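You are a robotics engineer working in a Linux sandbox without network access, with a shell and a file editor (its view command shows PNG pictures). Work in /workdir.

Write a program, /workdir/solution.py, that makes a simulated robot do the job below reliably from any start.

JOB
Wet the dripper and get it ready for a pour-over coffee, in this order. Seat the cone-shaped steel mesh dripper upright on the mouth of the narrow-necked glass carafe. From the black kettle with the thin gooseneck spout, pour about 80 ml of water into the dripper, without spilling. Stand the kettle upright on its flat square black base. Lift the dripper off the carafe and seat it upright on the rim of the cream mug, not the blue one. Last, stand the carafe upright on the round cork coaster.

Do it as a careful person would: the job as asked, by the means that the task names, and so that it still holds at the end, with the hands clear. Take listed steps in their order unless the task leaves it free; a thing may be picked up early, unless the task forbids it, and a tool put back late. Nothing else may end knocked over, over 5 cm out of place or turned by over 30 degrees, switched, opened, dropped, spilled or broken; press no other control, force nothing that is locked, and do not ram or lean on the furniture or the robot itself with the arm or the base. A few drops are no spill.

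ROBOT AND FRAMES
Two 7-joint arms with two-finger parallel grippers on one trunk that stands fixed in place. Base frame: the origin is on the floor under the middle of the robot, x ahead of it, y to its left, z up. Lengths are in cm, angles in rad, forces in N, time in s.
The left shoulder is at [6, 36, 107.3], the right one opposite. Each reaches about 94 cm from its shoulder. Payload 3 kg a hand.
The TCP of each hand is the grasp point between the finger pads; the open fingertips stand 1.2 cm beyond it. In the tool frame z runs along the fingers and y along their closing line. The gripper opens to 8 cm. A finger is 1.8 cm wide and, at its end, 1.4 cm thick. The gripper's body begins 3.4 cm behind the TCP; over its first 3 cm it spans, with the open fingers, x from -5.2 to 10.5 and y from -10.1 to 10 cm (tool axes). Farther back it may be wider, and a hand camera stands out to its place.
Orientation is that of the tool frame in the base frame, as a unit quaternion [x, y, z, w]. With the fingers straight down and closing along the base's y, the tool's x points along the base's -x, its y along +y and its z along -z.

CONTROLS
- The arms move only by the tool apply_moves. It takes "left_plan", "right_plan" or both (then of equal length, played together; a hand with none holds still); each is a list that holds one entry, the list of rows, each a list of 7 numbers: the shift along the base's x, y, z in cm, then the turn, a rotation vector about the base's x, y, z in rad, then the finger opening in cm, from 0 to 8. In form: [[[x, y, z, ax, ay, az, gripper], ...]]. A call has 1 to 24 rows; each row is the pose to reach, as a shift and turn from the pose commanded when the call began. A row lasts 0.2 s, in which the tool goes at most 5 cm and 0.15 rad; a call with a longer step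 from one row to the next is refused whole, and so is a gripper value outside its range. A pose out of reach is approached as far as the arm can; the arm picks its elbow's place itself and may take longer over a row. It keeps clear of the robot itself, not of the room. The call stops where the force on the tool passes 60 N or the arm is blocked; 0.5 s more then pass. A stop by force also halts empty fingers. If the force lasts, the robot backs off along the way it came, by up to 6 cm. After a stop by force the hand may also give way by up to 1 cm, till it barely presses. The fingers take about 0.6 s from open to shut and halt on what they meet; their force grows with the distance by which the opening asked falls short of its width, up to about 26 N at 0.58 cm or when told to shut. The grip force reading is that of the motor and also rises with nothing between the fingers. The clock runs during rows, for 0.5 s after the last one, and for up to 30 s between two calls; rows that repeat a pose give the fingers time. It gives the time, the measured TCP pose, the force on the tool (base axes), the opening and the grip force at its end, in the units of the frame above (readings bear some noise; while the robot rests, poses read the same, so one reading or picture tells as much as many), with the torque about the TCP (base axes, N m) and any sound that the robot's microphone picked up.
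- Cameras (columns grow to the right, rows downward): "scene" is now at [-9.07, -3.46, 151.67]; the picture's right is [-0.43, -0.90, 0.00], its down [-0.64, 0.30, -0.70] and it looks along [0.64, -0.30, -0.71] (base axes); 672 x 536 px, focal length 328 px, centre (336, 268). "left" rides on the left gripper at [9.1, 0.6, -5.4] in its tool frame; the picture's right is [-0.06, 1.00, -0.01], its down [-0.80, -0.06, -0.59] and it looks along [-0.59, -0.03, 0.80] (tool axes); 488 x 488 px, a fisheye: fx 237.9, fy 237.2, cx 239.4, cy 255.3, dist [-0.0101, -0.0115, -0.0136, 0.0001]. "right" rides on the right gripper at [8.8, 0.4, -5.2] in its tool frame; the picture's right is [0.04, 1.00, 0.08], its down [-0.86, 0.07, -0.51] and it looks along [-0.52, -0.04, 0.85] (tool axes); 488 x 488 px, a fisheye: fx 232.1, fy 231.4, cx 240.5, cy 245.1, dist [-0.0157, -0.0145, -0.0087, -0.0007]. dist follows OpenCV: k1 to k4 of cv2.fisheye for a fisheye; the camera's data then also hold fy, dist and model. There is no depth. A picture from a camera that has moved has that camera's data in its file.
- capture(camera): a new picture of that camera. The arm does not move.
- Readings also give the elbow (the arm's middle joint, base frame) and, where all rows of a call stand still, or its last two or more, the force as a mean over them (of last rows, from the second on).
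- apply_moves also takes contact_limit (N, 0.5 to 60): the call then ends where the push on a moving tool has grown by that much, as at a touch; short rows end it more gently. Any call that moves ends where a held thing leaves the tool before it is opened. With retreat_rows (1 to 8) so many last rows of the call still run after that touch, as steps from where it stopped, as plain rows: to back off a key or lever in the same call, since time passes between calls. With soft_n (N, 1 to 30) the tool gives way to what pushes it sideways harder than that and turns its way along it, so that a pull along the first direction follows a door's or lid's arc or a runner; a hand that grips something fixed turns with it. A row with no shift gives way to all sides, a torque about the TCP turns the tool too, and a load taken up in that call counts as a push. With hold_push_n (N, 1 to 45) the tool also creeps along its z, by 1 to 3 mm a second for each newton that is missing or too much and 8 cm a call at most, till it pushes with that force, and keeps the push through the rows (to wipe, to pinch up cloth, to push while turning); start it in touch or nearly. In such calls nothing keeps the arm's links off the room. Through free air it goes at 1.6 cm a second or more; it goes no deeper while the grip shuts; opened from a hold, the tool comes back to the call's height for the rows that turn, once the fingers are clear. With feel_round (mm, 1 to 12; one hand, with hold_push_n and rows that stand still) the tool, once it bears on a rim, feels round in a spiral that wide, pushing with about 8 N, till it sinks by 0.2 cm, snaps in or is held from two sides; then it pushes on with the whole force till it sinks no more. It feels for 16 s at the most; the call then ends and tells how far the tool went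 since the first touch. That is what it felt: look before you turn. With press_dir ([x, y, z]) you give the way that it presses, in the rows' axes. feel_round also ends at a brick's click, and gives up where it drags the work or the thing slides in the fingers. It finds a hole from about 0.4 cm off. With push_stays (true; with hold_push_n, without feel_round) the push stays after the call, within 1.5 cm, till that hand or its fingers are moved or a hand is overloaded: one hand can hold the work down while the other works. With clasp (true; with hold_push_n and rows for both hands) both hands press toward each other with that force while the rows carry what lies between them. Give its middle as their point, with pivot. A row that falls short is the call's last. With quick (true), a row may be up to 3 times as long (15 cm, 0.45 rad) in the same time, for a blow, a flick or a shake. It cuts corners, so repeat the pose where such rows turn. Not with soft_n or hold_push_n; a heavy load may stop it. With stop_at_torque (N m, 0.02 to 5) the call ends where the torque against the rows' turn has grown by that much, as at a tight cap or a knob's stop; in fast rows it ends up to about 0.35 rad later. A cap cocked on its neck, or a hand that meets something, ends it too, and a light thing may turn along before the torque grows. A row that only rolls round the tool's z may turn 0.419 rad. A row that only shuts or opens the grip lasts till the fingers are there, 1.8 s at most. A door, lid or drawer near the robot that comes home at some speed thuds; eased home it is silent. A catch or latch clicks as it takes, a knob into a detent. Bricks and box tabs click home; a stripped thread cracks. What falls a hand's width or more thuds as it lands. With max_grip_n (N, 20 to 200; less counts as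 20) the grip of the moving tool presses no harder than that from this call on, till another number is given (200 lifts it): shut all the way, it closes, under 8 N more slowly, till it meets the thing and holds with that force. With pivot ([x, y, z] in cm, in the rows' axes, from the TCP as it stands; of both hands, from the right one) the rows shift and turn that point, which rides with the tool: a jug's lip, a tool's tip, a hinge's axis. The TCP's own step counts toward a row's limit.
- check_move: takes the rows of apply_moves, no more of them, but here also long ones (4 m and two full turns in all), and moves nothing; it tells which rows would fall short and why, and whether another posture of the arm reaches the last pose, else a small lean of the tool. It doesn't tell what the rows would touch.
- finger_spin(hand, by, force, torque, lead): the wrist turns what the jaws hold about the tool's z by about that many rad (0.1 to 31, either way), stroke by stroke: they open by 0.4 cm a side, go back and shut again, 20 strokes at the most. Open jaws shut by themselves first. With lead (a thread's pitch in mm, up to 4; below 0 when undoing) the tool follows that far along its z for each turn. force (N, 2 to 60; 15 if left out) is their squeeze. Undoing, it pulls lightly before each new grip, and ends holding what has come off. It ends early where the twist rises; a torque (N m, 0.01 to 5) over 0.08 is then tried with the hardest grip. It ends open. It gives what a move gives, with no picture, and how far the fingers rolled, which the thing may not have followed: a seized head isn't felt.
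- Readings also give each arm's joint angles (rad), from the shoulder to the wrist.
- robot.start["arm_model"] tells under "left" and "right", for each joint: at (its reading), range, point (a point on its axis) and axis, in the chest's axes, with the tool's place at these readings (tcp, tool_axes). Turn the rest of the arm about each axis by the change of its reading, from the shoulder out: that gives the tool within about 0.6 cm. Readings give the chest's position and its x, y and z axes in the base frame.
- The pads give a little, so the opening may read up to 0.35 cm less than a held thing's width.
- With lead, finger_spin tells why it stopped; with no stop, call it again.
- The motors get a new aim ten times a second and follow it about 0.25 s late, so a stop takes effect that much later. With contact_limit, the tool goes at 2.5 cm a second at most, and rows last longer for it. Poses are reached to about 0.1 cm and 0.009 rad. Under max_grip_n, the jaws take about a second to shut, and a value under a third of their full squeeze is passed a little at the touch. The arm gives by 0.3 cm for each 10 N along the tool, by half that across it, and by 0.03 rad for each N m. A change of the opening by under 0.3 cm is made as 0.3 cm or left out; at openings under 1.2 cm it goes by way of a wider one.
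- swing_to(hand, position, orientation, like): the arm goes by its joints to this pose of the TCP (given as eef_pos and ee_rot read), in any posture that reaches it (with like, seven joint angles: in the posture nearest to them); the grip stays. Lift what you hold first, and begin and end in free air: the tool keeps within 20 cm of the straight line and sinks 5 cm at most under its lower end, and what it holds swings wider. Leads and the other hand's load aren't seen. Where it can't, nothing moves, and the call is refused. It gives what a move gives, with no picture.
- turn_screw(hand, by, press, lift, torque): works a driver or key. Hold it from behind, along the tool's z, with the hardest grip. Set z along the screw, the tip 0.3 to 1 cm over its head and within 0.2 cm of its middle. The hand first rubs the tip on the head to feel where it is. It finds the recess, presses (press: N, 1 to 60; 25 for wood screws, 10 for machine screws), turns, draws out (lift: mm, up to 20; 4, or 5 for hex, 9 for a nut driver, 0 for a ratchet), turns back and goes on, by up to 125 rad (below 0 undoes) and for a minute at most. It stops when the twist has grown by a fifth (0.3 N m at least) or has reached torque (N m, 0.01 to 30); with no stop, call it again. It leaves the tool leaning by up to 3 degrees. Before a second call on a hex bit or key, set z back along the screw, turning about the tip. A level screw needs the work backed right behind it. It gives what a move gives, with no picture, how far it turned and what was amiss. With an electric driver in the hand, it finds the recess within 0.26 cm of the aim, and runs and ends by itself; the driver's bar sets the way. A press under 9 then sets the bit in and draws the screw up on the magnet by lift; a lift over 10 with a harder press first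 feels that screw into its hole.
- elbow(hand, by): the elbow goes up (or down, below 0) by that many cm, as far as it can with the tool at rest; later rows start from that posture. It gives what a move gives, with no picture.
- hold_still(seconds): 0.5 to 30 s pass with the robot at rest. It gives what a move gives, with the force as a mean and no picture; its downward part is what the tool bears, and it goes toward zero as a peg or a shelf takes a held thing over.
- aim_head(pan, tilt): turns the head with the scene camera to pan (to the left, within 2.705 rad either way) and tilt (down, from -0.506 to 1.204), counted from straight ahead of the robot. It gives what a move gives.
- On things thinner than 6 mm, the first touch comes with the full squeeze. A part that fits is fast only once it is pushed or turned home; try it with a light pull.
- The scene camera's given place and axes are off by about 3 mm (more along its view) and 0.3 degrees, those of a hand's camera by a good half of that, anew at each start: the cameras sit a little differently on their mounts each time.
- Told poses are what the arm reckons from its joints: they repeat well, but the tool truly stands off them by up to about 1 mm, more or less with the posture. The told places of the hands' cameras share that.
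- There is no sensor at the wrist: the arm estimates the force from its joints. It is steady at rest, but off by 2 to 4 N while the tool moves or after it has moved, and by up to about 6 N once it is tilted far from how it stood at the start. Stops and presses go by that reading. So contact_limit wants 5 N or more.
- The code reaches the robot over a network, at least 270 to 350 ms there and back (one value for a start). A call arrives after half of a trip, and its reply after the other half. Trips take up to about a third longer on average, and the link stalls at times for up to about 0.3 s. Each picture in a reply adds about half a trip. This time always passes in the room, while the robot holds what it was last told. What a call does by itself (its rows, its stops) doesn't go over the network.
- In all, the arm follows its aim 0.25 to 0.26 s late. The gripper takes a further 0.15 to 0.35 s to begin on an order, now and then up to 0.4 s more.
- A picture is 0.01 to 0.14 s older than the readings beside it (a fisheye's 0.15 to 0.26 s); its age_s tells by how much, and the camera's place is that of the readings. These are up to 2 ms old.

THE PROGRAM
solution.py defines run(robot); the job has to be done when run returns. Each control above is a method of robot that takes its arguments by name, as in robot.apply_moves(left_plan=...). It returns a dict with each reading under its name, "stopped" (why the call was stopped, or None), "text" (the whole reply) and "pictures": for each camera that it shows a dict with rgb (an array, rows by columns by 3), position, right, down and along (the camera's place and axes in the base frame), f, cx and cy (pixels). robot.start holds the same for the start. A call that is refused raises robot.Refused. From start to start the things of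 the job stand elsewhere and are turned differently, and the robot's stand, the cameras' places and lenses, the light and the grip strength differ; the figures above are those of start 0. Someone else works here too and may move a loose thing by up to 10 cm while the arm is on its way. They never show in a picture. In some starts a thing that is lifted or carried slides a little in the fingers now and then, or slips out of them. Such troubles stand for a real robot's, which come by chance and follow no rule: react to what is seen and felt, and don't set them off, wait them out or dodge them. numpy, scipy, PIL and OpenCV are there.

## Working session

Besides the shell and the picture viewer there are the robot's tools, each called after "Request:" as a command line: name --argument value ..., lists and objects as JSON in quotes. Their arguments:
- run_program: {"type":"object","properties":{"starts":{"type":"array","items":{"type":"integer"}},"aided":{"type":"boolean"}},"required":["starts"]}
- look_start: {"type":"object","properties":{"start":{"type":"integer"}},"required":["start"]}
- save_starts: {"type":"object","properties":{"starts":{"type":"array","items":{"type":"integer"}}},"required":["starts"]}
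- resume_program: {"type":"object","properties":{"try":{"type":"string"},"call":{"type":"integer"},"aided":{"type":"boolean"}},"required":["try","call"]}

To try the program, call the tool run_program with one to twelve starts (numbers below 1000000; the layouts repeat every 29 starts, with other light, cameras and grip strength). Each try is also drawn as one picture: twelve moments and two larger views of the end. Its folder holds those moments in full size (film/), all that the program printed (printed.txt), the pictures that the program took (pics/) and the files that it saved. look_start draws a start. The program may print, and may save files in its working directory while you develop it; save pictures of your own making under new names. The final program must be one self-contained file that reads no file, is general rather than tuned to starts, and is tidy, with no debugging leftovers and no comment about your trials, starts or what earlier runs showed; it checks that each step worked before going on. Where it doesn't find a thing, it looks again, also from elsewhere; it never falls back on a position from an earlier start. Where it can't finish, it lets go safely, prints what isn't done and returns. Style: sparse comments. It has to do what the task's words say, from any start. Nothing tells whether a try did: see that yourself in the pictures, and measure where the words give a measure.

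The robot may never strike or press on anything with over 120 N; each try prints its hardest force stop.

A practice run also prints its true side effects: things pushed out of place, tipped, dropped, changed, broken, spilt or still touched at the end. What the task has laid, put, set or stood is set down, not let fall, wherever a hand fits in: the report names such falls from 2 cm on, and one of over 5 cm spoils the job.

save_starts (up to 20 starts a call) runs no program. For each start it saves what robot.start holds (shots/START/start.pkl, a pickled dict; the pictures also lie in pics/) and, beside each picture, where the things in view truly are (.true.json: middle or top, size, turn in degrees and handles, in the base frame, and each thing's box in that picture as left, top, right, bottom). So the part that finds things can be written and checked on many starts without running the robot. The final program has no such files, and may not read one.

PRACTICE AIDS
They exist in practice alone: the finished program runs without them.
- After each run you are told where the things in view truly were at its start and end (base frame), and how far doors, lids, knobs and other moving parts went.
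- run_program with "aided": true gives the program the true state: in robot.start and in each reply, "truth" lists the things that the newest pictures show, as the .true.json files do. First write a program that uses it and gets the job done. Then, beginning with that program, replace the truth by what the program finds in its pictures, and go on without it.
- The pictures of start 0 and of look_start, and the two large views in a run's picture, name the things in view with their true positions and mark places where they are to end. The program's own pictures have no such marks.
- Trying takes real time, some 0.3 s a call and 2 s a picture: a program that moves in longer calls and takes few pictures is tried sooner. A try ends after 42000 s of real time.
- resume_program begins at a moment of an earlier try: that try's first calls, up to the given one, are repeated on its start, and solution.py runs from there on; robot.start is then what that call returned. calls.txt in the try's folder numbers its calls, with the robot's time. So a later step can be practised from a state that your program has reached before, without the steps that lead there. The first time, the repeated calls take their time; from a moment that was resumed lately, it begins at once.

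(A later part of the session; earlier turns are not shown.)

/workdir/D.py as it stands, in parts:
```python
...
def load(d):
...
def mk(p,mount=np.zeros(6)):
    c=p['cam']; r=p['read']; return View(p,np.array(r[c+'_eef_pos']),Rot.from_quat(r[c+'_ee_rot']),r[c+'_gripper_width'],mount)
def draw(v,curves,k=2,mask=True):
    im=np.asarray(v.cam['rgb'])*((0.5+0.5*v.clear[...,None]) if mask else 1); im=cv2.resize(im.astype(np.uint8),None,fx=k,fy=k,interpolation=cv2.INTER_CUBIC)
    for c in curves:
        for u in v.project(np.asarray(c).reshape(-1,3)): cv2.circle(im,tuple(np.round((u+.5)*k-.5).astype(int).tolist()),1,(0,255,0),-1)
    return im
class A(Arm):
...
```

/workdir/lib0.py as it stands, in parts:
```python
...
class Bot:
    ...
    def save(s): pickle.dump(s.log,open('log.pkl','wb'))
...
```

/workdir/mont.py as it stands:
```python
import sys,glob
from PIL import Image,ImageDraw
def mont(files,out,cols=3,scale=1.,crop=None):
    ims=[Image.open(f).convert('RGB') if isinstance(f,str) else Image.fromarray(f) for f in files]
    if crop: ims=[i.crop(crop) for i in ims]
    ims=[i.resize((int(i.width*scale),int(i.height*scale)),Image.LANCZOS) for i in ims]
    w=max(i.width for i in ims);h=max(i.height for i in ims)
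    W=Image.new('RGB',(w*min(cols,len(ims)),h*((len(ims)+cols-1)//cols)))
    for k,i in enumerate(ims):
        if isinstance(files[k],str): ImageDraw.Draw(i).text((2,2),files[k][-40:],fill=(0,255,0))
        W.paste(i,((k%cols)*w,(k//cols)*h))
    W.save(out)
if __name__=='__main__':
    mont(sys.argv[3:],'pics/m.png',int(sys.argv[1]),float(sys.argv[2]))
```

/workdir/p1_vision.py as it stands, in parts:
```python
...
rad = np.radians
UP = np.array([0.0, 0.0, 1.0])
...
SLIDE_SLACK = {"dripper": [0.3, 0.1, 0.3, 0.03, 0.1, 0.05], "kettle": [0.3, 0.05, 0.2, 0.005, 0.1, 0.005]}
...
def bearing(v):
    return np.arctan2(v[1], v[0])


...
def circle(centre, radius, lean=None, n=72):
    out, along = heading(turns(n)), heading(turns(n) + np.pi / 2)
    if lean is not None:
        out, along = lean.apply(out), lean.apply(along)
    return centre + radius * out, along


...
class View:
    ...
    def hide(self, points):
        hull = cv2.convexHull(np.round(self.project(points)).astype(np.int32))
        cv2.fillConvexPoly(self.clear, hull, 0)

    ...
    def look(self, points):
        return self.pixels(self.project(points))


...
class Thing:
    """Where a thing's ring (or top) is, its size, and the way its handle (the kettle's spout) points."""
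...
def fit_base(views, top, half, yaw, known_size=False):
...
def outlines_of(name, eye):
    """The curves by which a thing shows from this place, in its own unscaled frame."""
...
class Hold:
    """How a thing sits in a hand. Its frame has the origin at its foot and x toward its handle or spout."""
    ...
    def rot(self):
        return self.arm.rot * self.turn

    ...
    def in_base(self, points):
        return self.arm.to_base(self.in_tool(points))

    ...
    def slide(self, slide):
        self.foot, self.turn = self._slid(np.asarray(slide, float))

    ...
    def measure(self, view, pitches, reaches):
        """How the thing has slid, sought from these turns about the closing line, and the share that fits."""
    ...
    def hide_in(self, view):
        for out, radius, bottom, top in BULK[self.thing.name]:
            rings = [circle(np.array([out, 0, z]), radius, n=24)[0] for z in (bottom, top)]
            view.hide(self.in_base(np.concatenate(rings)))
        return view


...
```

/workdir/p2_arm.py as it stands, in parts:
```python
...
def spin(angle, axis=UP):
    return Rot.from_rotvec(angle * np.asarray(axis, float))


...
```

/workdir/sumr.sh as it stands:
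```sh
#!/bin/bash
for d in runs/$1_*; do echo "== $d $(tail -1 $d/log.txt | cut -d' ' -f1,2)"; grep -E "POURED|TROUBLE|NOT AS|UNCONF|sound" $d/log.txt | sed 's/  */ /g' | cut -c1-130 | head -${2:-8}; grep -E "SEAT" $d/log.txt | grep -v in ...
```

Request:
run_program --starts '[120,127,128,129,130,131,132,133,134,139]' --aided true

```text
start 120: the program ran to its end; ended at 426 s after 274 calls; force stops 0; side effects: none; picture: runs/018_start120/film.png
truly, at the start (base frame, cm): mesh coffee dripper middle [39.5, -3.5, 77.8], turned 27.0 degrees; carafe mouth top [45.3, -42.4, 91.3], turned -97.0 degrees; gooseneck kettle middle [47.6, -70.8, 81.4], turned -149.0 degrees; kettle base top [70.4, -75.1, 76.8], turned -97.0 degrees; cream mug rim top [45.0, -31.2, 83.7], turned -44.0 degrees; glass carafe middle [45.3, -42.4, 82.8], turned -97.0 degrees; coaster top [32.9, -30.6, 74.8], turned -91.0 degrees; press lever middle [62.8, -22.7, 98.9], turned to -0.0 degrees (shut 0.0, open 110.0); press piston middle [67.0, -16.7, 91.4], slid to -0.0 (shut -0.1, open 8.6); brew cylinder middle [66.7, -17.1, 90.0], turned -124.0 degrees; kettle lid middle [46.4, -71.6, 89.7], turned -149.0 degrees; filter basket middle [66.3, -14.5, 85.9], turned 107.0 degrees; lever espresso press middle [64.4, -20.6, 87.9], turned -125.0 degrees; cut glass bowl middle [66.0, -16.7, 78.2], turned -97.0 degrees; coffee tamper middle [35.6, -60.7, 76.9], turned -97.0 degrees; mug middle [44.3, -32.9, 79.0], turned -114.0 degrees
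truly, at the end (base frame, cm): mesh coffee dripper middle [45.2, -29.6, 87.3], turned 77.0 degrees; carafe mouth top [33.0, -30.7, 91.9], turned -107.0 degrees; gooseneck kettle middle [71.4, -75.4, 83.9], turned 164.0 degrees; cream mug rim top [45.0, -31.1, 83.7], turned -44.0 degrees; glass carafe middle [33.0, -30.7, 83.4], turned -107.0 degrees; press lever middle [62.8, -22.7, 98.9], turned to -0.0 degrees (shut 0.0, open 110.0); mug middle [44.3, -32.8, 79.0], turned -114.0 degrees; press piston middle [67.0, -16.7, 91.4], slid to -0.0 (shut -0.1, open 8.6)
truly, parts that move: press lever turns from 0 (shut) to 110 (open) degrees: -0 at the start, -0 to -0 on the way, -0 at the end; press piston slides from -1 (shut) to 86 (open) mm: -0 at the start, -0 to -0 on the way, -0 at the end; mill crank turns from 0 (shut) to 360 (open) degrees: -0 at the start, -0 to -0 on the way, -0 at the end; kitchen scale tare button slides from 0 (shut) to 2 (open) mm: -0 at the start, -0 to -0 on the way, -0 at the end; case lid turns from 0 (shut) to 105 (open) degrees: -0 at the start, -0 to -0 on the way, -0 at the end; zip slider slides from 0 (shut) to 232 (open) mm: 0 at the start, 0 to 0 on the way, 0 at the end; kettle switch turns from 0 (shut) to 14 (open) degrees: 0 at the start, 0 to 0 on the way, 0 at the end; temperature dial turns from 0 (shut) to 240 (open) degrees: 180 at the start, 180 to 180 on the way, 180 at the end
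Poured about 83 ml.
Done.

start 127: the program ran to its end; ended at 439 s after 279 calls; force stops 0; side effects: none; picture: runs/018_start127/film.png
truly, at the start (base frame, cm): mesh coffee dripper middle [42.6, -2.7, 76.5], turned -36.0 degrees; carafe mouth top [54.0, -30.9, 89.7], turned -82.0 degrees; gooseneck kettle middle [61.6, -56.9, 80.0], turned -147.0 degrees; kettle base top [82.8, -57.8, 75.5], turned -88.0 degrees; cream mug rim top [52.5, -17.4, 82.3], turned -10.0 degrees; glass carafe middle [54.0, -30.9, 81.4], turned -82.0 degrees; coaster top [40.5, -21.0, 73.6], turned -74.0 degrees; press lever middle [67.6, -8.5, 97.0], turned to -0.0 degrees (shut 0.0, open 110.0); press piston middle [70.7, -2.1, 89.7], slid to -0.0 (shut -0.1, open 8.4); brew cylinder middle [70.5, -2.4, 88.4], turned -115.0 degrees; filter basket middle [69.7, 0.0, 84.4], turned 116.0 degrees; lever espresso press middle [68.8, -6.2, 86.4], turned -116.0 degrees; mug middle [52.8, -19.2, 77.7], turned -80.0 degrees; cut glass bowl middle [68.6, -4.5, 76.8], turned -86.0 degrees; kettle lid middle [60.4, -57.7, 88.1], turned -147.0 degrees; mug middle [64.8, 17.7, 77.7], turned -128.0 degrees
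truly, at the end (base frame, cm): mesh coffee dripper middle [53.1, -16.0, 85.8], turned 66.0 degrees; carafe mouth top [40.5, -21.1, 90.2], turned -102.0 degrees; gooseneck kettle middle [84.5, -57.8, 82.5], turned 179.0 degrees; cream mug rim top [52.5, -17.4, 82.3], turned -10.0 degrees; glass carafe middle [40.5, -21.1, 82.0], turned -102.0 degrees; coaster top [40.5, -21.0, 73.6], turned -74.0 degrees
truly, parts that move: press lever turns from 0 (shut) to 110 (open) degrees: -0 at the start, -0 to -0 on the way, -0 at the end; press piston slides from -1 (shut) to 84 (open) mm: -0 at the start, -0 to -0 on the way, -0 at the end; grinder knob turns from 0 (shut) to 60 (open) degrees: 0 at the start, 0 to 0 on the way, 0 at the end; zip slider slides from 0 (shut) to 226 (open) mm: 0 at the start, 0 to 0 on the way, 0 at the end; temperature dial turns from 0 (shut) to 240 (open) degrees: 180 at the start, 180 to 180 on the way, 180 at the end; kettle switch turns from 0 (shut) to 14 (open) degrees: 0 at the start, 0 to 0 on the way, 0 at the end
Poured about 76 ml.
Done.

start 128: the program ran to its end; ended at 436 s after 274 calls; force stops 0; side effects: none; picture: runs/018_start128/film.png
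truly, at the start (base frame, cm): mesh coffee dripper middle [43.3, 3.7, 76.8], turned -82.0 degrees; carafe mouth top [50.8, -26.9, 90.0], turned -103.0 degrees; gooseneck kettle middle [59.7, -52.1, 80.3], turned -149.0 degrees; kettle base top [81.1, -52.7, 75.8], turned -86.0 degrees; cream mug rim top [50.8, -12.6, 82.6], turned -29.0 degrees; glass carafe middle [50.8, -26.9, 81.7], turned -103.0 degrees; coaster top [36.8, -15.2, 73.9], turned -164.0 degrees; press lever middle [64.1, -3.7, 97.4], turned to -0.0 degrees (shut 0.0, open 110.0); kettle lid middle [58.5, -52.8, 88.5], turned -149.0 degrees; press piston middle [66.9, 2.8, 90.1], slid to -0.0 (shut -0.1, open 8.4); brew cylinder middle [66.7, 2.4, 88.8], turned -113.0 degrees; filter basket middle [65.9, 4.8, 84.7], turned 118.0 degrees; coffee leveller middle [42.3, -49.7, 75.5], turned -86.0 degrees; coffee tamper middle [44.8, -45.1, 75.8], turned -86.0 degrees; mug middle [50.5, -14.4, 78.0], turned -99.0 degrees; lever espresso press middle [65.1, -1.4, 86.8], turned -114.0 degrees
truly, at the end (base frame, cm): mesh coffee dripper middle [49.6, -11.5, 86.2], turned 130.0 degrees; carafe mouth top [36.9, -15.3, 90.6], turned -114.0 degrees; gooseneck kettle middle [82.3, -52.7, 82.8], turned -177.0 degrees; cream mug rim top [50.8, -12.6, 82.6], turned -29.0 degrees; glass carafe middle [36.9, -15.3, 82.3], turned -114.0 degrees; coaster top [36.9, -15.2, 73.9], turned -164.0 degrees
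truly, parts that move: press lever turns from 0 (shut) to 110 (open) degrees: -0 at the start, -0 to -0 on the way, -0 at the end; press piston slides from -1 (shut) to 84 (open) mm: -0 at the start, -0 to -0 on the way, -0 at the end; grinder knob turns from 0 (shut) to 60 (open) degrees: 0 at the start, 0 to 0 on the way, 0 at the end; mill crank turns from 0 (shut) to 360 (open) degrees: -0 at the start, -0 to -0 on the way, -0 at the end; zip slider slides from 0 (shut) to 227 (open) mm: 0 at the start, 0 to 0 on the way, 0 at the end; temperature dial turns from 0 (shut) to 240 (open) degrees: 180 at the start, 180 to 180 on the way, 180 at the end; case lid turns from 0 (shut) to 105 (open) degrees: -0 at the start, -0 to -0 on the way, -0 at the end; kettle switch turns from 0 (shut) to 14 (open) degrees: 0 at the start, 0 to 0 on the way, 0 at the end
Poured about 77 ml.
Done.

start 129: the program ran to its end; ended at 395 s after 255 calls; force stops 0; side effects: none; picture: runs/018_start129/film.png
truly, at the start (base frame, cm): mesh coffee dripper middle [41.2, 1.6, 80.8], turned -80.0 degrees; carafe mouth top [49.4, -35.0, 94.5], turned -106.0 degrees; gooseneck kettle middle [54.6, -63.6, 84.5], turned -148.0 degrees; kettle base top [77.9, -65.4, 79.8], turned -91.0 degrees; cream mug rim top [48.2, -20.6, 86.9], turned -34.0 degrees; glass carafe middle [49.4, -35.0, 85.9], turned -106.0 degrees; coaster top [35.4, -26.7, 77.8], turned -80.0 degrees; kettle lid middle [53.4, -64.3, 92.9], turned -148.0 degrees; press lever middle [66.0, -11.9, 102.2], turned to -0.0 degrees (shut 0.0, open 110.0); mug middle [47.7, -22.4, 82.0], turned -104.0 degrees; coffee leveller middle [38.0, -58.8, 79.4], turned -91.0 degrees; coffee tamper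 middle [41.3, -54.4, 79.9], turned -91.0 degrees; press piston middle [70.3, -5.8, 94.6], slid to -0.0 (shut -0.1, open 8.7); long spoon middle [40.0, -46.2, 77.9], turned -51.0 degrees; cream pot lid middle [56.2, -46.0, 81.1], turned -100.0 degrees; tamping mat middle [39.6, -52.4, 77.3], turned -101.0 degrees
truly, at the end (base frame, cm): mesh coffee dripper middle [47.1, -19.6, 90.5], turned 127.0 degrees; carafe mouth top [35.3, -26.7, 95.1], turned -126.0 degrees; gooseneck kettle middle [79.0, -65.5, 87.0], turned 174.0 degrees; kettle base top [77.9, -65.4, 79.8], turned -91.0 degrees; cream mug rim top [48.2, -20.6, 86.9], turned -34.0 degrees; glass carafe middle [35.3, -26.7, 86.5], turned -126.0 degrees; coaster top [35.4, -26.7, 77.8], turned -80.0 degrees; press lever middle [66.0, -11.9, 102.2], turned to -0.0 degrees (shut 0.0, open 110.0); cream pot lid middle [56.2, -46.0, 81.1], turned -100.0 degrees; mug middle [47.7, -22.4, 82.0], turned -104.0 degrees; coffee tamper middle [41.3, -54.4, 79.9], turned -91.0 degrees; long spoon middle [40.0, -46.2, 77.9], turned -51.0 degrees; cream pot middle [56.2, -46.0, 79.2], turned -100.0 degrees; tamping mat middle [39.6, -52.4, 77.3], turned -101.0 degrees; coffee leveller middle [38.0, -58.8, 79.4], turned -91.0 degrees
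truly, parts that move: press lever turns from 0 (shut) to 110 (open) degrees: -0 at the start, -0 to -0 on the way, -0 at the end; press piston slides from -1 (shut) to 87 (open) mm: -0 at the start, -0 to -0 on the way, -0 at the end; mill crank turns from 0 (shut) to 360 (open) degrees: -0 at the start, -0 to -0 on the way, -0 at the end; kettle switch turns from 0 (shut) to 14 (open) degrees: 0 at the start, 0 to 0 on the way, 0 at the end; zip slider slides from 0 (shut) to 236 (open) mm: 0 at the start, 0 to 0 on the way, 0 at the end; temperature dial turns from 0 (shut) to 240 (open) degrees: 180 at the start, 180 to 180.1 on the way, 180.1 at the end; grinder knob turns from 0 (shut) to 60 (open) degrees: 0 at the start, 0 to 0 on the way, 0 at the end
Poured about 74 ml.
Done.

start 130: the program ran to its end; ended at 408 s after 261 calls; force stops 0; side effects: none; picture: runs/018_start130/film.png
truly, at the start (base frame, cm): mesh coffee dripper middle [40.5, -4.6, 81.2], turned -110.0 degrees; carafe mouth top [55.5, -31.5, 95.0], turned -77.0 degrees; gooseneck kettle middle [66.7, -56.8, 84.9], turned -135.0 degrees; kettle base top [88.4, -57.2, 80.1], turned -84.0 degrees; cream mug rim top [52.8, -17.2, 87.3], turned -20.0 degrees; glass carafe middle [55.5, -31.5, 86.3], turned -77.0 degrees; coaster top [40.8, -21.7, 78.1], turned -97.0 degrees; press lever middle [69.3, -4.4, 102.8], turned to -0.0 degrees (shut 0.0, open 110.0); mug middle [52.8, -19.1, 82.4], turned -90.0 degrees; coaster middle [40.8, -21.7, 77.8], turned -97.0 degrees; coffee leveller middle [47.6, -55.1, 79.9], turned -84.0 degrees; coffee tamper middle [50.0, -50.1, 80.1], turned -84.0 degrees; press piston middle [70.7, 3.0, 95.1], slid to -0.0 (shut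 -0.1, open 8.8); kettle lid middle [65.7, -57.9, 93.4], turned -135.0 degrees; tamping mat middle [48.4, -48.9, 77.7], turned -94.0 degrees; brew cylinder middle [70.6, 2.6, 93.8], turned -101.0 degrees
truly, at the end (base frame, cm): mesh coffee dripper middle [51.5, -16.3, 91.0], turned 135.0 degrees; carafe mouth top [40.8, -21.7, 95.7], turned -97.0 degrees; gooseneck kettle middle [89.7, -57.2, 87.4], turned -179.0 degrees; cream mug rim top [52.8, -17.2, 87.3], turned -20.0 degrees; glass carafe middle [40.8, -21.7, 86.9], turned -97.0 degrees; coaster top [40.8, -21.7, 78.1], turned -97.0 degrees; coffee tamper middle [50.0, -50.1, 80.1], turned -84.0 degrees; coffee leveller middle [47.6, -55.1, 79.9], turned -84.0 degrees; long spoon middle [47.9, -42.9, 78.2], turned -44.0 degrees; tamping mat middle [48.4, -48.9, 77.7], turned -94.0 degrees
truly, parts that move: press lever turns from 0 (shut) to 110 (open) degrees: -0 at the start, -0 to -0 on the way, -0 at the end; press piston slides from -1 (shut) to 88 (open) mm: -0 at the start, -0 to -0 on the way, -0 at the end; temperature dial turns from 0 (shut) to 240 (open) degrees: 180 at the start, 180 to 180 on the way, 180 at the end; grinder knob turns from 0 (shut) to 60 (open) degrees: 0 at the start, 0 to 0 on the way, 0 at the end; kettle switch turns from 0 (shut) to 14 (open) degrees: 0 at the start, 0 to 0 on the way, 0 at the end; zip slider slides from 0 (shut) to 239 (open) mm: 0 at the start, 0 to 0 on the way, 0 at the end; case lid turns from 0 (shut) to 105 (open) degrees: -0 at the start, -0 to -0 on the way, -0 at the end
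Poured about 79 ml.
Done.

start 131: the program ran to its end; ended at 432 s after 283 calls; force stops 0; side effects: none; picture: runs/018_start131/film.png
truly, at the start (base frame, cm): mesh coffee dripper middle [44.2, -11.5, 76.8], turned -113.0 degrees; carafe mouth top [44.9, -41.8, 89.9], turned -99.0 degrees; gooseneck kettle middle [49.3, -68.0, 80.3], turned -150.0 degrees; kettle base top [70.8, -72.7, 75.8], turned -97.0 degrees; cream mug rim top [46.1, -28.8, 82.5], turned -39.0 degrees; glass carafe middle [44.9, -41.8, 81.6], turned -99.0 degrees; coaster top [36.4, -32.5, 73.9], turned 172.0 degrees; press lever middle [63.5, -21.8, 97.2], turned to -0.0 degrees (shut 0.0, open 110.0); press piston middle [67.5, -16.0, 89.9], slid to -0.0 (shut -0.1, open 8.3); brew cylinder middle [67.3, -16.3, 88.7], turned -124.0 degrees; kettle lid middle [48.1, -68.7, 88.4], turned -150.0 degrees; filter basket middle [66.9, -13.8, 84.6], turned 107.0 degrees; coffee tamper middle [37.1, -58.4, 75.7], turned -97.0 degrees; mug middle [45.5, -30.5, 77.9], turned -109.0 degrees; lever espresso press middle [65.0, -19.7, 86.6], turned -125.0 degrees; long spoon middle [36.6, -50.8, 73.9], turned -57.0 degrees
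truly, at the end (base frame, cm): mesh coffee dripper middle [46.1, -27.2, 86.0], turned 97.0 degrees; carafe mouth top [36.2, -32.5, 90.4], turned -129.0 degrees; gooseneck kettle middle [72.1, -73.0, 82.7], turned 165.0 degrees; cream mug rim top [46.1, -28.8, 82.5], turned -39.0 degrees; glass carafe middle [36.2, -32.5, 82.2], turned -129.0 degrees; coaster top [36.4, -32.5, 73.9], turned 172.0 degrees; press lever middle [63.5, -21.8, 97.2], turned to -0.0 degrees (shut 0.0, open 110.0); mug middle [45.5, -30.5, 77.9], turned -109.0 degrees
truly, parts that move: press lever turns from 0 (shut) to 110 (open) degrees: -0 at the start, -0 to -0 on the way, -0 at the end; press piston slides from -1 (shut) to 83 (open) mm: -0 at the start, -0 to -0 on the way, -0 at the end; mill crank turns from 0 (shut) to 360 (open) degrees: -0 at the start, -0 to -0 on the way, -0 at the end; kitchen scale tare button slides from 0 (shut) to 2 (open) mm: -0 at the start, -0 to -0 on the way, -0 at the end; case lid turns from 0 (shut) to 105 (open) degrees: -0 at the start, -0 to -0 on the way, -0 at the end; zip slider slides from 0 (shut) to 225 (open) mm: 0 at the start, 0 to 0 on the way, 0 at the end; kettle switch turns from 0 (shut) to 14 (open) degrees: 0 at the start, 0 to 0 on the way, 0 at the end; temperature dial turns from 0 (shut) to 240 (open) degrees: 180 at the start, 180 to 180 on the way, 180 at the end
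Poured about 83 ml.
Done.

start 132: the program ran to its end; ended at 409 s after 261 calls; force stops 0; side effects: none; picture: runs/018_start132/film.png
truly, at the start (base frame, cm): mesh coffee dripper middle [42.5, 9.8, 78.4], turned 2.0 degrees; carafe mouth top [51.2, -40.9, 91.8], turned -107.0 degrees; gooseneck kettle middle [58.4, -66.3, 82.0], turned -143.0 degrees; kettle base top [81.1, -69.9, 77.3], turned -92.0 degrees; cream mug rim top [55.1, -26.1, 84.3], turned -13.0 degrees; glass carafe middle [51.2, -40.9, 83.4], turned -107.0 degrees; coaster top [40.4, -18.7, 75.4], turned -172.0 degrees; press lever middle [69.0, -18.3, 99.4], turned to -0.0 degrees (shut 0.0, open 110.0); kettle lid middle [57.3, -67.1, 90.3], turned -143.0 degrees; coffee tamper middle [45.2, -58.1, 77.3], turned -92.0 degrees; coaster middle [40.4, -18.7, 75.1], turned -172.0 degrees; long spoon middle [44.1, -50.5, 75.4], turned -52.0 degrees; press piston middle [72.6, -12.0, 91.9], slid to -0.0 (shut -0.1, open 8.6); tamping mat middle [43.6, -56.7, 74.9], turned -102.0 degrees; coffee leveller middle [42.0, -63.1, 77.1], turned -92.0 degrees; brew cylinder middle [72.4, -12.3, 90.6], turned -119.0 degrees
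truly, at the end (base frame, cm): mesh coffee dripper middle [55.4, -24.5, 87.9], turned 82.0 degrees; carafe mouth top [40.3, -18.8, 92.4], turned -107.0 degrees; gooseneck kettle middle [82.3, -70.2, 84.5], turned 171.0 degrees; kettle base top [81.1, -69.9, 77.3], turned -92.0 degrees; cream mug rim top [55.1, -26.1, 84.3], turned -13.0 degrees; glass carafe middle [40.3, -18.8, 84.0], turned -107.0 degrees; press lever middle [69.0, -18.3, 99.4], turned to -0.0 degrees (shut 0.0, open 110.0)
truly, parts that move: press lever turns from 0 (shut) to 110 (open) degrees: -0 at the start, -0 to -0 on the way, -0 at the end; press piston slides from -1 (shut) to 86 (open) mm: -0 at the start, -0 to -0 on the way, -0 at the end; mill crank turns from 0 (shut) to 360 (open) degrees: -0 at the start, -0 to -0 on the way, -0 at the end; zip slider slides from 0 (shut) to 232 (open) mm: 0 at the start, 0 to 0 on the way, 0 at the end; temperature dial turns from 0 (shut) to 240 (open) degrees: 180 at the start, 180 to 180 on the way, 180 at the end; kettle switch turns from 0 (shut) to 14 (open) degrees: 0 at the start, 0 to 0 on the way, 0 at the end; grinder knob turns from 0 (shut) to 60 (open) degrees: 0 at the start, 0 to 0 on the way, 0 at the end
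Poured about 84 ml.
Done.

start 133: the program ran to its end; ended at 493 s after 305 calls; force stops 0; side effects: none; picture: runs/018_start133/film.png
truly, at the start (base frame, cm): mesh coffee dripper middle [41.0, 6.8, 78.7], turned -53.0 degrees; carafe mouth top [55.4, -32.2, 92.2], turned -86.0 degrees; gooseneck kettle middle [64.5, -59.4, 82.3], turned -136.0 degrees; kettle base top [87.7, -58.6, 77.7], turned -84.0 degrees; cream mug rim top [55.3, -19.1, 84.7], turned -27.0 degrees; glass carafe middle [55.4, -32.2, 83.7], turned -86.0 degrees; coaster top [41.7, -19.5, 75.8], turned -106.0 degrees; press lever middle [68.8, -9.1, 99.8], turned to -0.0 degrees (shut 0.0, open 110.0); press piston middle [71.4, -2.4, 92.3], slid to -0.0 (shut -0.1, open 8.6); brew cylinder middle [71.3, -2.7, 91.0], turned -111.0 degrees; filter basket middle [70.3, -0.3, 86.8], turned 120.0 degrees; kettle lid middle [63.5, -60.4, 90.7], turned -136.0 degrees; lever espresso press middle [69.8, -6.7, 88.9], turned -112.0 degrees; coffee tamper middle [50.6, -51.8, 77.7], turned -84.0 degrees; coffee leveller middle [48.0, -57.0, 77.3], turned -84.0 degrees; mug middle [55.1, -20.9, 79.9], turned -97.0 degrees
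truly, at the end (base frame, cm): mesh coffee dripper middle [55.9, -17.5, 88.3], turned 66.0 degrees; carafe mouth top [41.7, -19.6, 92.8], turned -116.0 degrees; gooseneck kettle middle [89.5, -58.4, 84.8], turned -179.0 degrees; cream mug rim top [55.4, -18.9, 84.7], turned -27.0 degrees; glass carafe middle [41.7, -19.6, 84.3], turned -116.0 degrees; coaster top [41.8, -19.5, 75.8], turned -106.0 degrees
truly, parts that move: press lever turns from 0 (shut) to 110 (open) degrees: -0 at the start, -0 to -0 on the way, -0 at the end; press piston slides from -1 (shut) to 86 (open) mm: -0 at the start, -0 to -0 on the way, -0 at the end; mill crank turns from 0 (shut) to 360 (open) degrees: -0 at the start, -0 to -0 on the way, -0 at the end; zip slider slides from 0 (shut) to 232 (open) mm: 0 at the start, 0 to 0 on the way, 0 at the end; temperature dial turns from 0 (shut) to 240 (open) degrees: 180 at the start, 180 to 180 on the way, 180 at the end; grinder knob turns from 0 (shut) to 60 (open) degrees: 0 at the start, 0 to 0 on the way, 0 at the end; kitchen scale tare button slides from 0 (shut) to 2 (open) mm: -0 at the start, -0 to -0 on the way, -0 at the end; kettle switch turns from 0 (shut) to 14 (open) degrees: 0 at the start, 0 to 0 on the way, 0 at the end
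Poured about 79 ml.
Trying to seat the dripper on the cream mug: the dripper met something on its way down.
Trying to let go: the dripper met something on its way down.
Trying to seat the dripper on the cream mug: the dripper met something on its way down.
Trying to let go: the dripper met something on its way down.
Done.

start 134: the program ran to its end; ended at 514 s after 324 calls; force stops 0; side effects: none; picture: runs/018_start134/film.png
truly, at the start (base frame, cm): mesh coffee dripper middle [38.5, 4.0, 80.5], turned 33.0 degrees; carafe mouth top [48.5, -36.3, 94.2], turned -76.0 degrees; gooseneck kettle middle [56.0, -62.0, 84.2], turned -142.0 degrees; kettle base top [78.6, -65.1, 79.4], turned -91.0 degrees; cream mug rim top [47.7, -20.4, 86.5], turned -15.0 degrees; glass carafe middle [48.5, -36.3, 85.6], turned -76.0 degrees; coaster top [37.0, -21.2, 77.5], turned -172.0 degrees; press lever middle [66.1, -12.8, 101.9], turned to -0.0 degrees (shut 0.0, open 110.0); kettle lid middle [54.9, -62.9, 92.6], turned -142.0 degrees; press piston middle [69.7, -6.3, 94.3], slid to -0.0 (shut -0.1, open 8.7); brew cylinder middle [69.5, -6.7, 92.9], turned -119.0 degrees; filter basket middle [68.8, -4.1, 88.7], turned 112.0 degrees; coffee tamper middle [42.1, -53.6, 79.4], turned -91.0 degrees; lever espresso press middle [67.4, -10.5, 90.8], turned -120.0 degrees; coffee leveller middle [38.8, -58.3, 79.1], turned -91.0 degrees; mug middle [47.8, -22.2, 81.7], turned -85.0 degrees
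truly, at the end (base frame, cm): mesh coffee dripper middle [47.7, -18.8, 90.2], turned 81.0 degrees; carafe mouth top [36.8, -21.2, 94.8], turned -89.0 degrees; gooseneck kettle middle [79.8, -65.3, 86.7], turned 173.0 degrees; kettle base top [78.6, -65.1, 79.4], turned -91.0 degrees; cream mug rim top [47.6, -20.3, 86.5], turned -15.0 degrees; glass carafe middle [36.8, -21.2, 86.2], turned -89.0 degrees; coaster top [37.0, -21.2, 77.5], turned -172.0 degrees; press lever middle [66.1, -12.8, 101.9], turned to -0.0 degrees (shut 0.0, open 110.0); coffee tamper middle [42.1, -53.6, 79.4], turned -91.0 degrees; mug middle [47.8, -22.2, 81.7], turned -85.0 degrees; long spoon middle [40.8, -45.6, 77.6], turned -51.0 degrees; cream pot lid middle [61.9, -35.7, 80.8], turned -110.0 degrees; tamping mat middle [40.4, -51.9, 77.0], turned -102.0 degrees; coffee leveller middle [38.8, -58.3, 79.1], turned -91.0 degrees
truly, parts that move: press lever turns from 0 (shut) to 110 (open) degrees: -0 at the start, -0 to -0 on the way, -0 at the end; press piston slides from -1 (shut) to 87 (open) mm: -0 at the start, -0 to -0 on the way, -0 at the end; mill crank turns from 0 (shut) to 360 (open) degrees: -0 at the start, -0 to -0 on the way, -0 at the end; zip slider slides from 0 (shut) to 236 (open) mm: 0 at the start, 0 to 0 on the way, 0 at the end; temperature dial turns from 0 (shut) to 240 (open) degrees: 180 at the start, 180 to 180 on the way, 180 at the end; kettle switch turns from 0 (shut) to 14 (open) degrees: 0 at the start, 0 to 0 on the way, 0 at the end; grinder knob turns from 0 (shut) to 60 (open) degrees: 0 at the start, 0 to 0 on the way, 0 at the end
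Poured about 80 ml.
Done.

start 139: the program ran to its end; ended at 538 s after 340 calls; force stops 0; side effects: none; picture: runs/018_start139/film.png
truly, at the start (base frame, cm): mesh coffee dripper middle [42.8, 10.2, 80.8], turned -180.0 degrees; carafe mouth top [40.5, -27.8, 94.5], turned 112.0 degrees; gooseneck kettle middle [60.0, -61.4, 84.5], turned -146.0 degrees; kettle base top [82.1, -61.8, 79.7], turned -88.0 degrees; cream mug rim top [50.9, -19.1, 86.8], turned -5.0 degrees; glass carafe middle [40.5, -27.8, 85.9], turned 112.0 degrees; coaster top [37.2, -12.9, 77.8], turned 142.0 degrees; press lever middle [66.4, -10.2, 102.2], turned to -0.0 degrees (shut 0.0, open 110.0); kettle lid middle [58.8, -62.2, 92.9], turned -146.0 degrees; press piston middle [69.6, -3.5, 94.6], slid to -0.0 (shut -0.1, open 8.8); brew cylinder middle [69.4, -3.9, 93.3], turned -116.0 degrees; coffee leveller middle [41.9, -57.2, 79.3], turned -88.0 degrees; coffee tamper middle [44.9, -52.9, 79.6], turned -88.0 degrees; filter basket middle [68.6, -1.4, 89.0], turned 116.0 degrees; tamping mat middle [43.1, -50.9, 77.3], turned -98.0 degrees; long spoon middle [43.7, -43.7, 77.8], turned -52.0 degrees
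truly, at the end (base frame, cm): mesh coffee dripper middle [52.1, -18.0, 90.5], turned 40.0 degrees; carafe mouth top [37.1, -13.0, 95.1], turned 112.0 degrees; gooseneck kettle middle [83.2, -61.7, 87.0], turned 172.0 degrees; cream mug rim top [50.9, -19.1, 86.8], turned -5.0 degrees; glass carafe middle [37.1, -13.0, 86.5], turned 112.0 degrees; coaster top [37.2, -12.9, 77.8], turned 142.0 degrees; press lever middle [66.4, -10.2, 102.2], turned to -0.0 degrees (shut 0.0, open 110.0); coffee tamper middle [44.9, -52.9, 79.6], turned -88.0 degrees; long spoon middle [43.7, -43.7, 77.8], turned -52.0 degrees; cream pot lid middle [60.3, -33.3, 81.1], turned -84.0 degrees; tamping mat middle [43.1, -50.9, 77.3], turned -98.0 degrees; coffee leveller middle [41.9, -57.2, 79.3], turned -88.0 degrees; mug middle [51.4, -20.9, 82.0], turned -75.0 degrees
truly, parts that move: press lever turns from 0 (shut) to 110 (open) degrees: -0 at the start, -0 to -0 on the way, -0 at the end; press piston slides from -1 (shut) to 88 (open) mm: -0 at the start, -0 to -0 on the way, -0 at the end; mill crank turns from 0 (shut) to 360 (open) degrees: -0 at the start, -0 to -0 on the way, -0 at the end; zip slider slides from 0 (shut) to 236 (open) mm: 0 at the start, 0 to 0 on the way, 0 at the end; temperature dial turns from 0 (shut) to 240 (open) degrees: 180 at the start, 180 to 180 on the way, 180 at the end; grinder knob turns from 0 (shut) to 60 (open) degrees: 0 at the start, 0 to 0 on the way, 0 at the end; kitchen scale tare button slides from 0 (shut) to 2 (open) mm: -0 at the start, -0 to -0 on the way, -0 at the end; kettle switch turns from 0 (shut) to 14 (open) degrees: 0 at the start, 0 to 0 on the way, 0 at the end
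Trying to seat the dripper on the carafe: the dripper is no longer where it was.
Trying to pour the water: the dripper is no longer under the spout.
Poured about 78 ml.
Done.
```

```bash
cd /workdir
./sumr.sh 018 6; sed 's/  */ /g' runs/018_start133/log.txt | cut -c1-170 | sed -n '/SEAT kettle/,/SEAT dripper mug 0/p' | head -40
```

```text
== runs/018_start120 #272 419s
#182 256s POURED 83.46 [84. 83. 83.] gauge 1.59 0.25 39.46
#237 358s UNCONFIRMED carafe [0.01 0.01 0.02] q0.61 [-0.05 0.02 0.02] q0.48
car:0.15 car:0.14 bas:0.55 mug:0.11 coa:0.06 bas:0.49 mug:0.08 coa:0.06 
== runs/018_start127 #277 433s
#160 236s POURED 71.13 [72. 71. 71.] gauge 1.73 0.32 47.82
#174 254s POURED 71.92 [72. 72. 72.] gauge 1.73 0.32 47.82
#187 272s POURED 76.34 [76. 76. 76.] gauge 1.73 0.32 47.82
car:0.20 car:0.21 bas:0.25 mug:0.13 coa:0.03 bas:0.31 mug:0.12 coa:0.04 
== runs/018_start128 #272 424s
#183 264s POURED 76.91 [77. 77. 77.] gauge 2.36 0.34 40.04
car:0.13 car:0.15 bas:0.31 mug:0.17 coa:0.11 bas:0.31 mug:0.18 coa:0.14 
== runs/018_start129 #253 389s
#163 234s POURED 74.13 [76. 74. 74.] gauge 2.18 0.32 43.05
car:0.11 car:0.15 bas:0.35 mug:0.23 coa:0.12 bas:0.29 mug:0.23 coa:0.09 
== runs/018_start130 #259 403s
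#169 247s POURED 79.15 [79. 79. 79.] gauge 2.06 0.26 35.49
car:0.12 car:0.07 bas:0.20 mug:0.26 coa:0.09 bas:0.13 mug:0.28 coa:0.11 
== runs/018_start131 #281 427s
#191 264s POURED 83.28 [84. 83. 83.] gauge 2.24 0.21 39.07
car:0.19 car:0.19 bas:0.01 mug:0.22 coa:0.12 bas:0.03 mug:0.22 coa:0.13 
== runs/018_start132 #259 405s
#169 243s POURED 84.11 [85. 84. 84.] gauge 1.94 0.31 41.59
car:0.08 car:0.09 bas:0.09 mug:0.13 coa:0.12 bas:0.10 mug:0.09 coa:0.10 
== runs/018_start133 #303 488s
#175 256s POURED 79.50 [81. 79. 79.] gauge 1.89 0.26 41.61
#220 346s TROUBLE put_dripper the dripper met something on its way down
#226 358s TROUBLE let_go the dripper met something on its way down
#239 380s TROUBLE put_dripper the dripper met something on its way down
#245 392s TROUBLE let_go the dripper met something on its way down
car:0.19 car:0.12 bas:0.36 mug:0.12 coa:0.07 bas:0.40 mug:0.11 coa:0.08 
== runs/018_start134 #322 510s
#232 343s POURED 80.32 [81. 80. 80.] gauge 1.76 0.27 44.31
car:0.35 car:0.39 car:0.21 car:0.30 bas:0.20 mug:0.09 coa:0.12 bas:0.22 mug:0.09 coa:0.13 
== runs/018_start139 #338 532s
#34 72s UNCONFIRMED dripper [-7. 4.28 0.05] q1.00 [-6.88 4.68 0.05] q0.00
#34 72s TROUBLE still_there the dripper is no longer where it was
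#42 89s UNCONFIRMED dripper [-7. 4.28 0.05] q1.00 [-6.87 4.6 0.05] q0.02
#104 193s NOT AS NOTED
#104 193s TROUBLE pour the dripper is no longer under the spout
#247 370s POURED 78.49 [81. 79. 78. 78.] gauge 1.15 0.26 38.85
car:0.08 car:0.06 car:0.08 bas:0.42 mug:0.04 coa:0.09 bas:0.42 mug:0.05 coa:0.09 
#195 298s SEAT kettle base 0.36 true [0.44 0.18]
#200 306s locate dripper [ 0.16 0.2 -0.25] q0.81 yaw 58
#200 306s SEAT dripper mug inf true [ 0.1 -13.4]
#200 306s sides [170. 180. 58. 68.]
#203 311s still dripper [ 0.44 0.35 -0.25] q0.84
#207 319s held dripper [-0.36 0. -0.42] [0.2 4. 3. ] 0.82 shift 0.52 err [ 0.38 0.18 -0.37] fit [ 0.28 0.01 -0.03] 3
#207 319s sides [170. 180. 58. 68.]
#212 329s sight mug [ 0.03 0.02 -0.09] q1.00
#213 329s held dripper [ 0.13 -0.01 -0.38] [ 0.5 -0.9 -1. ] 0.84 shift 0.39 err [ 0.43 0.24 -0.38] fit [0.24 0.24 0.01] 1
#217 337s held dripper [ 0.01 0.1 -0.88] [3.2 3. 4.9] 0.75 shift 1.15 err [ 0.43 0.24 -0.35] fit [ 0.17 -0.34 0.67] 1
#219 344s stop: stopped in row 6 (right hand): the force on the tool changed by as much as was asked; the [-2.0, 0.1, 2.0]
#220 346s stop: stopped in row 5 (right hand): the force on the tool changed by as much as was asked; the [-1.3, 0.9, 2.2]
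#220 346s TROUBLE put_dripper the dripper met something on its way down
#225 356s stop: stopped in row 6 (right hand): the force on the tool changed by as much as was asked; the [-1.7, 0.2, 3.9]
#226 358s stop: stopped in row 5 (right hand): the force on the tool changed by as much as was asked; the [-2.6, 0.8, 3.1]
#226 358s TROUBLE let_go the dripper met something on its way down
#226 358s sides [170. 180. 58. 68.]
#231 365s sight mug [ 0.04 -0.02 -0.09] q1.00
#232 365s held dripper [-0.06 -0.08 0.51] [-2.6 -3.9 -4.5] 0.80 shift 0.88 err [ 0.23 -0.38 0.62] fit [0.25 0.24 0.02] 3
#236 373s held dripper [ 0.44 0.15 -0.88] [ 4.3 -0.9 4.7] 0.75 shift 1.15 err [ 0.13 0.15 -0.02] fit [-0.18 -0.52 1.16] 1
#238 378s stop: stopped in row 4 (right hand): the force on the tool changed by as much as was asked; the [-1.1, 0.4, 3.1]
#239 380s stop: stopped in row 4 (right hand): the force on the tool changed by as much as was asked; the [-2.0, -0.7, 1.8]
#239 380s TROUBLE put_dripper the dripper met something on its way down
#244 390s stop: stopped in row 6 (right hand): the force on the tool changed by as much as was asked; the [-1.4, 1.5, 2.6]
#245 392s stop: stopped in row 5 (right hand): the force on the tool changed by as much as was asked; the [-2.0, -0.2, 3.6]
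#245 392s TROUBLE let_go the dripper met something on its way down
#245 392s sides [170. 180. 58. 68.]
#250 398s sight mug [ 0.03 -0.07 -0.09] q0.97
#251 398s held dripper [-0.51 -0.24 0.85] [-4.8 -2.3 -3.4] 0.84 shift 1.33 err [-0.11 -0.68 1.15] fit [0.19 0.14 0.04] 4
#255 406s held dripper [ 0.1 0.17 -0. ] [ 1.6 -2.8 -0. ] 0.74 shift 0.26 err [0.31 0.11 0.04] fit [0.16 0.23 0.18] 1
#264 424s locate dripper [ 0.12 0.12 -0.25] q0.99 yaw 66
#264 424s SEAT dripper mug 0.12 true [-0.21 -0.2 ]
#295 477s SEAT kettle base 0.40 true [0.44 0.18]
#299 483s locate dripper [ 0.13 0.13 -0.25] q1.00 yaw 66
#299 483s SEAT dripper mug 0.11 true [-0.21 -0.2 ]
```

```bash
cd /workdir && cat >> D.py <<'E'
def kframe(k):
    s=k['size'][0]/30.7; c=np.array(k['centre']); h=np.array(k['handles'][0]); d=c-h
    yaw=bearing(d); pitch=np.arctan2(-d[2],np.hypot(*d[:2]))-np.arctan2(1.38,13.65)
    R=spin(yaw)*spin(pitch,[0,1,0]); return c-R.apply(np.array([1.4,0,7.38])*s),R,s,pitch
def noted(p,n):
    t=Thing(n,[0,0,0],1,1); vars(t).update(p['things'][n]); return t
def held(p,n):
    h=Hold(A(p),noted(p,n)); h.foot,q,h.scale,h.pivot=p['held']; h.turn=Rot.from_quat(q); return h
E
cat > t32.py <<'E'
from D import *
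from PIL import Image
ims=[]; E={}
for d in sorted(glob.glob('runs/018_*')):
    L=load(d); P=[p for p in L if p['tag']=='stand_kettle'][-3:]; g=[p for p in L if p['tag']=='take_kettle'][-1]
    out=[]
    for i,p in enumerate(P):
        v=mk(p,p['mount']); f,R,s,pitch=kframe(p['now']['gooseneck kettle']); h=held(p,'kettle'); Y=spin(bearing(R.apply([1,0,0]))).inv()
        err=lambda h:np.r_[Y.apply(h.in_base(np.zeros(3))-f),np.degrees(-np.arcsin(h.rot.apply([1,0,0])[2])-pitch)]
        if i==0: E.setdefault('left',[]).append(err(h))
        h0=Hold(A(g),noted(g,'kettle'),h.pivot); h0.slide([0,0,0,0,rad(12),0]); h0.arm=h.arm
        v.hide(h0.in_base(np.array(list(product((-13,-7),(-1.2,1.2),(2,15))),float)))
        for nm,sl in (('pure',[.01,.05,.01,.005,.2,.005]),('x',[.1,.05,.01,.005,.2,.005]),('all',[.3,.05,.2,.005,.1,.005])):
            SLIDE_SLACK['kettle']=sl; c=copy(h0); q,sh=c.measure(v,rad([-6,-2,2,6,10]),(6,3,2)); c.slide(q); E.setdefault(nm+str(i),[]).append(np.r_[err(c),sh])
            if nm=='pure' and i==0 and len(ims)<6:
                p['rgb']=(255*(p['rgb']/255)**.6).astype(np.uint8)
                ims.append(draw(v,[c.in_base(k[0]) for k in outlines_of('kettle',c.rot.inv().apply(v.eye-c.in_base(np.zeros(3)))/c.scale)[1:]],1.5)[170:620,140:600])
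        b=np.array(p['T']['kettle base_top']['top']); B=noted(p,'base')
        if i==0: E.setdefault('base noted',[]).append(np.r_[Y.apply(B.top-b),B.radius/s])
        else:
            v=h.hide_in(mk(p,p['mount'])); v=mk(p,p['mount'])
            v.hide(h.in_base(np.array(list(product((-14,-7),(-1.2,1.2),(2,15))),float)))
            v.hide(h.in_base(np.concatenate([circle(z*UP,7.8,n=24)[0] for z in (0,14)])))
            c=fit_base([v],B.top,B.radius,B.yaw,True); E.setdefault('base'+str(i),[]).append(np.r_[Y.apply(c.top-b),c.quality])
for k,v in E.items(): v=np.array(v); print(k,v.mean(0),v.std(0),'x',v[:,0].round(2),'min %.2f'%v[:,-1].min())
Image.fromarray(np.vstack([np.hstack(ims[:3]),np.hstack(ims[3:6])])).save('pics/v.png')
E
python t32.py
```

```text
left [ 0.   -0.01  0.18  0.11] [0.23 0.11 0.12 0.81] x [ 0.17 -0.43 -0.33  0.34  0.08 -0.12  0.25 -0.12  0.12  0.04] min -1.37
pure0 [-1.15  0.04 -0.39  4.31  0.55] [1.57 0.08 0.74 7.1  0.04] x [ 0.35  0.42  0.29 -3.05 -2.94  0.46 -2.86  0.34 -2.88 -1.64] min 0.48
x0 [-1.17  0.03 -0.4   4.4   0.54] [1.58 0.08 0.74 7.19 0.04] x [ 0.35  0.42  0.28 -3.06 -3.06  0.45 -2.86  0.33 -2.88 -1.63] min 0.46
all0 [-1.57  0.03 -0.56  5.94  0.55] [1.33 0.07 0.75 6.53 0.05] x [-1.56  0.33  0.21 -3.01 -3.07  0.23 -2.86 -1.39 -2.85 -1.72] min 0.50
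base noted [ 0.06 -0.07  0.02  8.23] [0.07 0.07 0.12 0.02] x [ 0.14  0.02  0.08 -0.01  0.14  0.01  0.02  0.15 -0.03  0.08] min 8.20
pure1 [-1.35 -0.01 -0.49  5.29  0.5 ] [1.54 0.09 0.73 7.12 0.06] x [ 0.42  0.46  0.38 -2.99 -3.26 -1.69 -2.89  0.57 -1.89 -2.56] min 0.42
x1 [-1.12 -0.01 -0.37  4.24  0.5 ] [1.59 0.1  0.78 7.34 0.07] x [ 0.36  0.47  0.38 -2.98 -3.22 -1.67 -2.91  0.6   0.3  -2.49] min 0.40
all1 [-1.66 -0.01 -0.61  6.52  0.5 ] [1.14 0.06 0.59 5.61 0.06] x [-1.9   0.32  0.34 -3.15 -1.76 -1.71 -2.95 -1.3  -1.89 -2.56] min 0.44
base1 [ 0.09 -0.09  0.02  0.85] [0.1  0.06 0.12 0.08] x [ 0.16 -0.04  0.06 -0.05  0.17  0.1   0.13  0.29 -0.03  0.14] min 0.69
pure2 [-1.19  0.01 -0.49  4.69  0.54] [1.23 0.11 0.65 5.99 0.04] x [-1.32  0.73  0.37 -2.5  -1.63 -1.66 -1.8   0.57 -1.64 -3.  ] min 0.48
x2 [-1.    0.01 -0.38  3.8   0.55] [1.28 0.11 0.69 6.15 0.05] x [-1.32  0.74  0.37 -2.49 -1.62 -1.67 -1.8   0.56  0.2  -2.97] min 0.46
all2 [-2.09  0.05 -0.94  8.67  0.55] [0.79 0.07 0.33 3.4  0.03] x [-1.3  -1.56 -1.14 -3.35 -3.33 -1.63 -1.73 -2.23 -1.67 -2.94] min 0.48
base2 [ 0.11 -0.1   0.02  0.74] [0.11 0.07 0.12 0.08] x [ 0.28 -0.05  0.09  0.05  0.15  0.14  0.09  0.23 -0.07  0.18] min 0.64
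```

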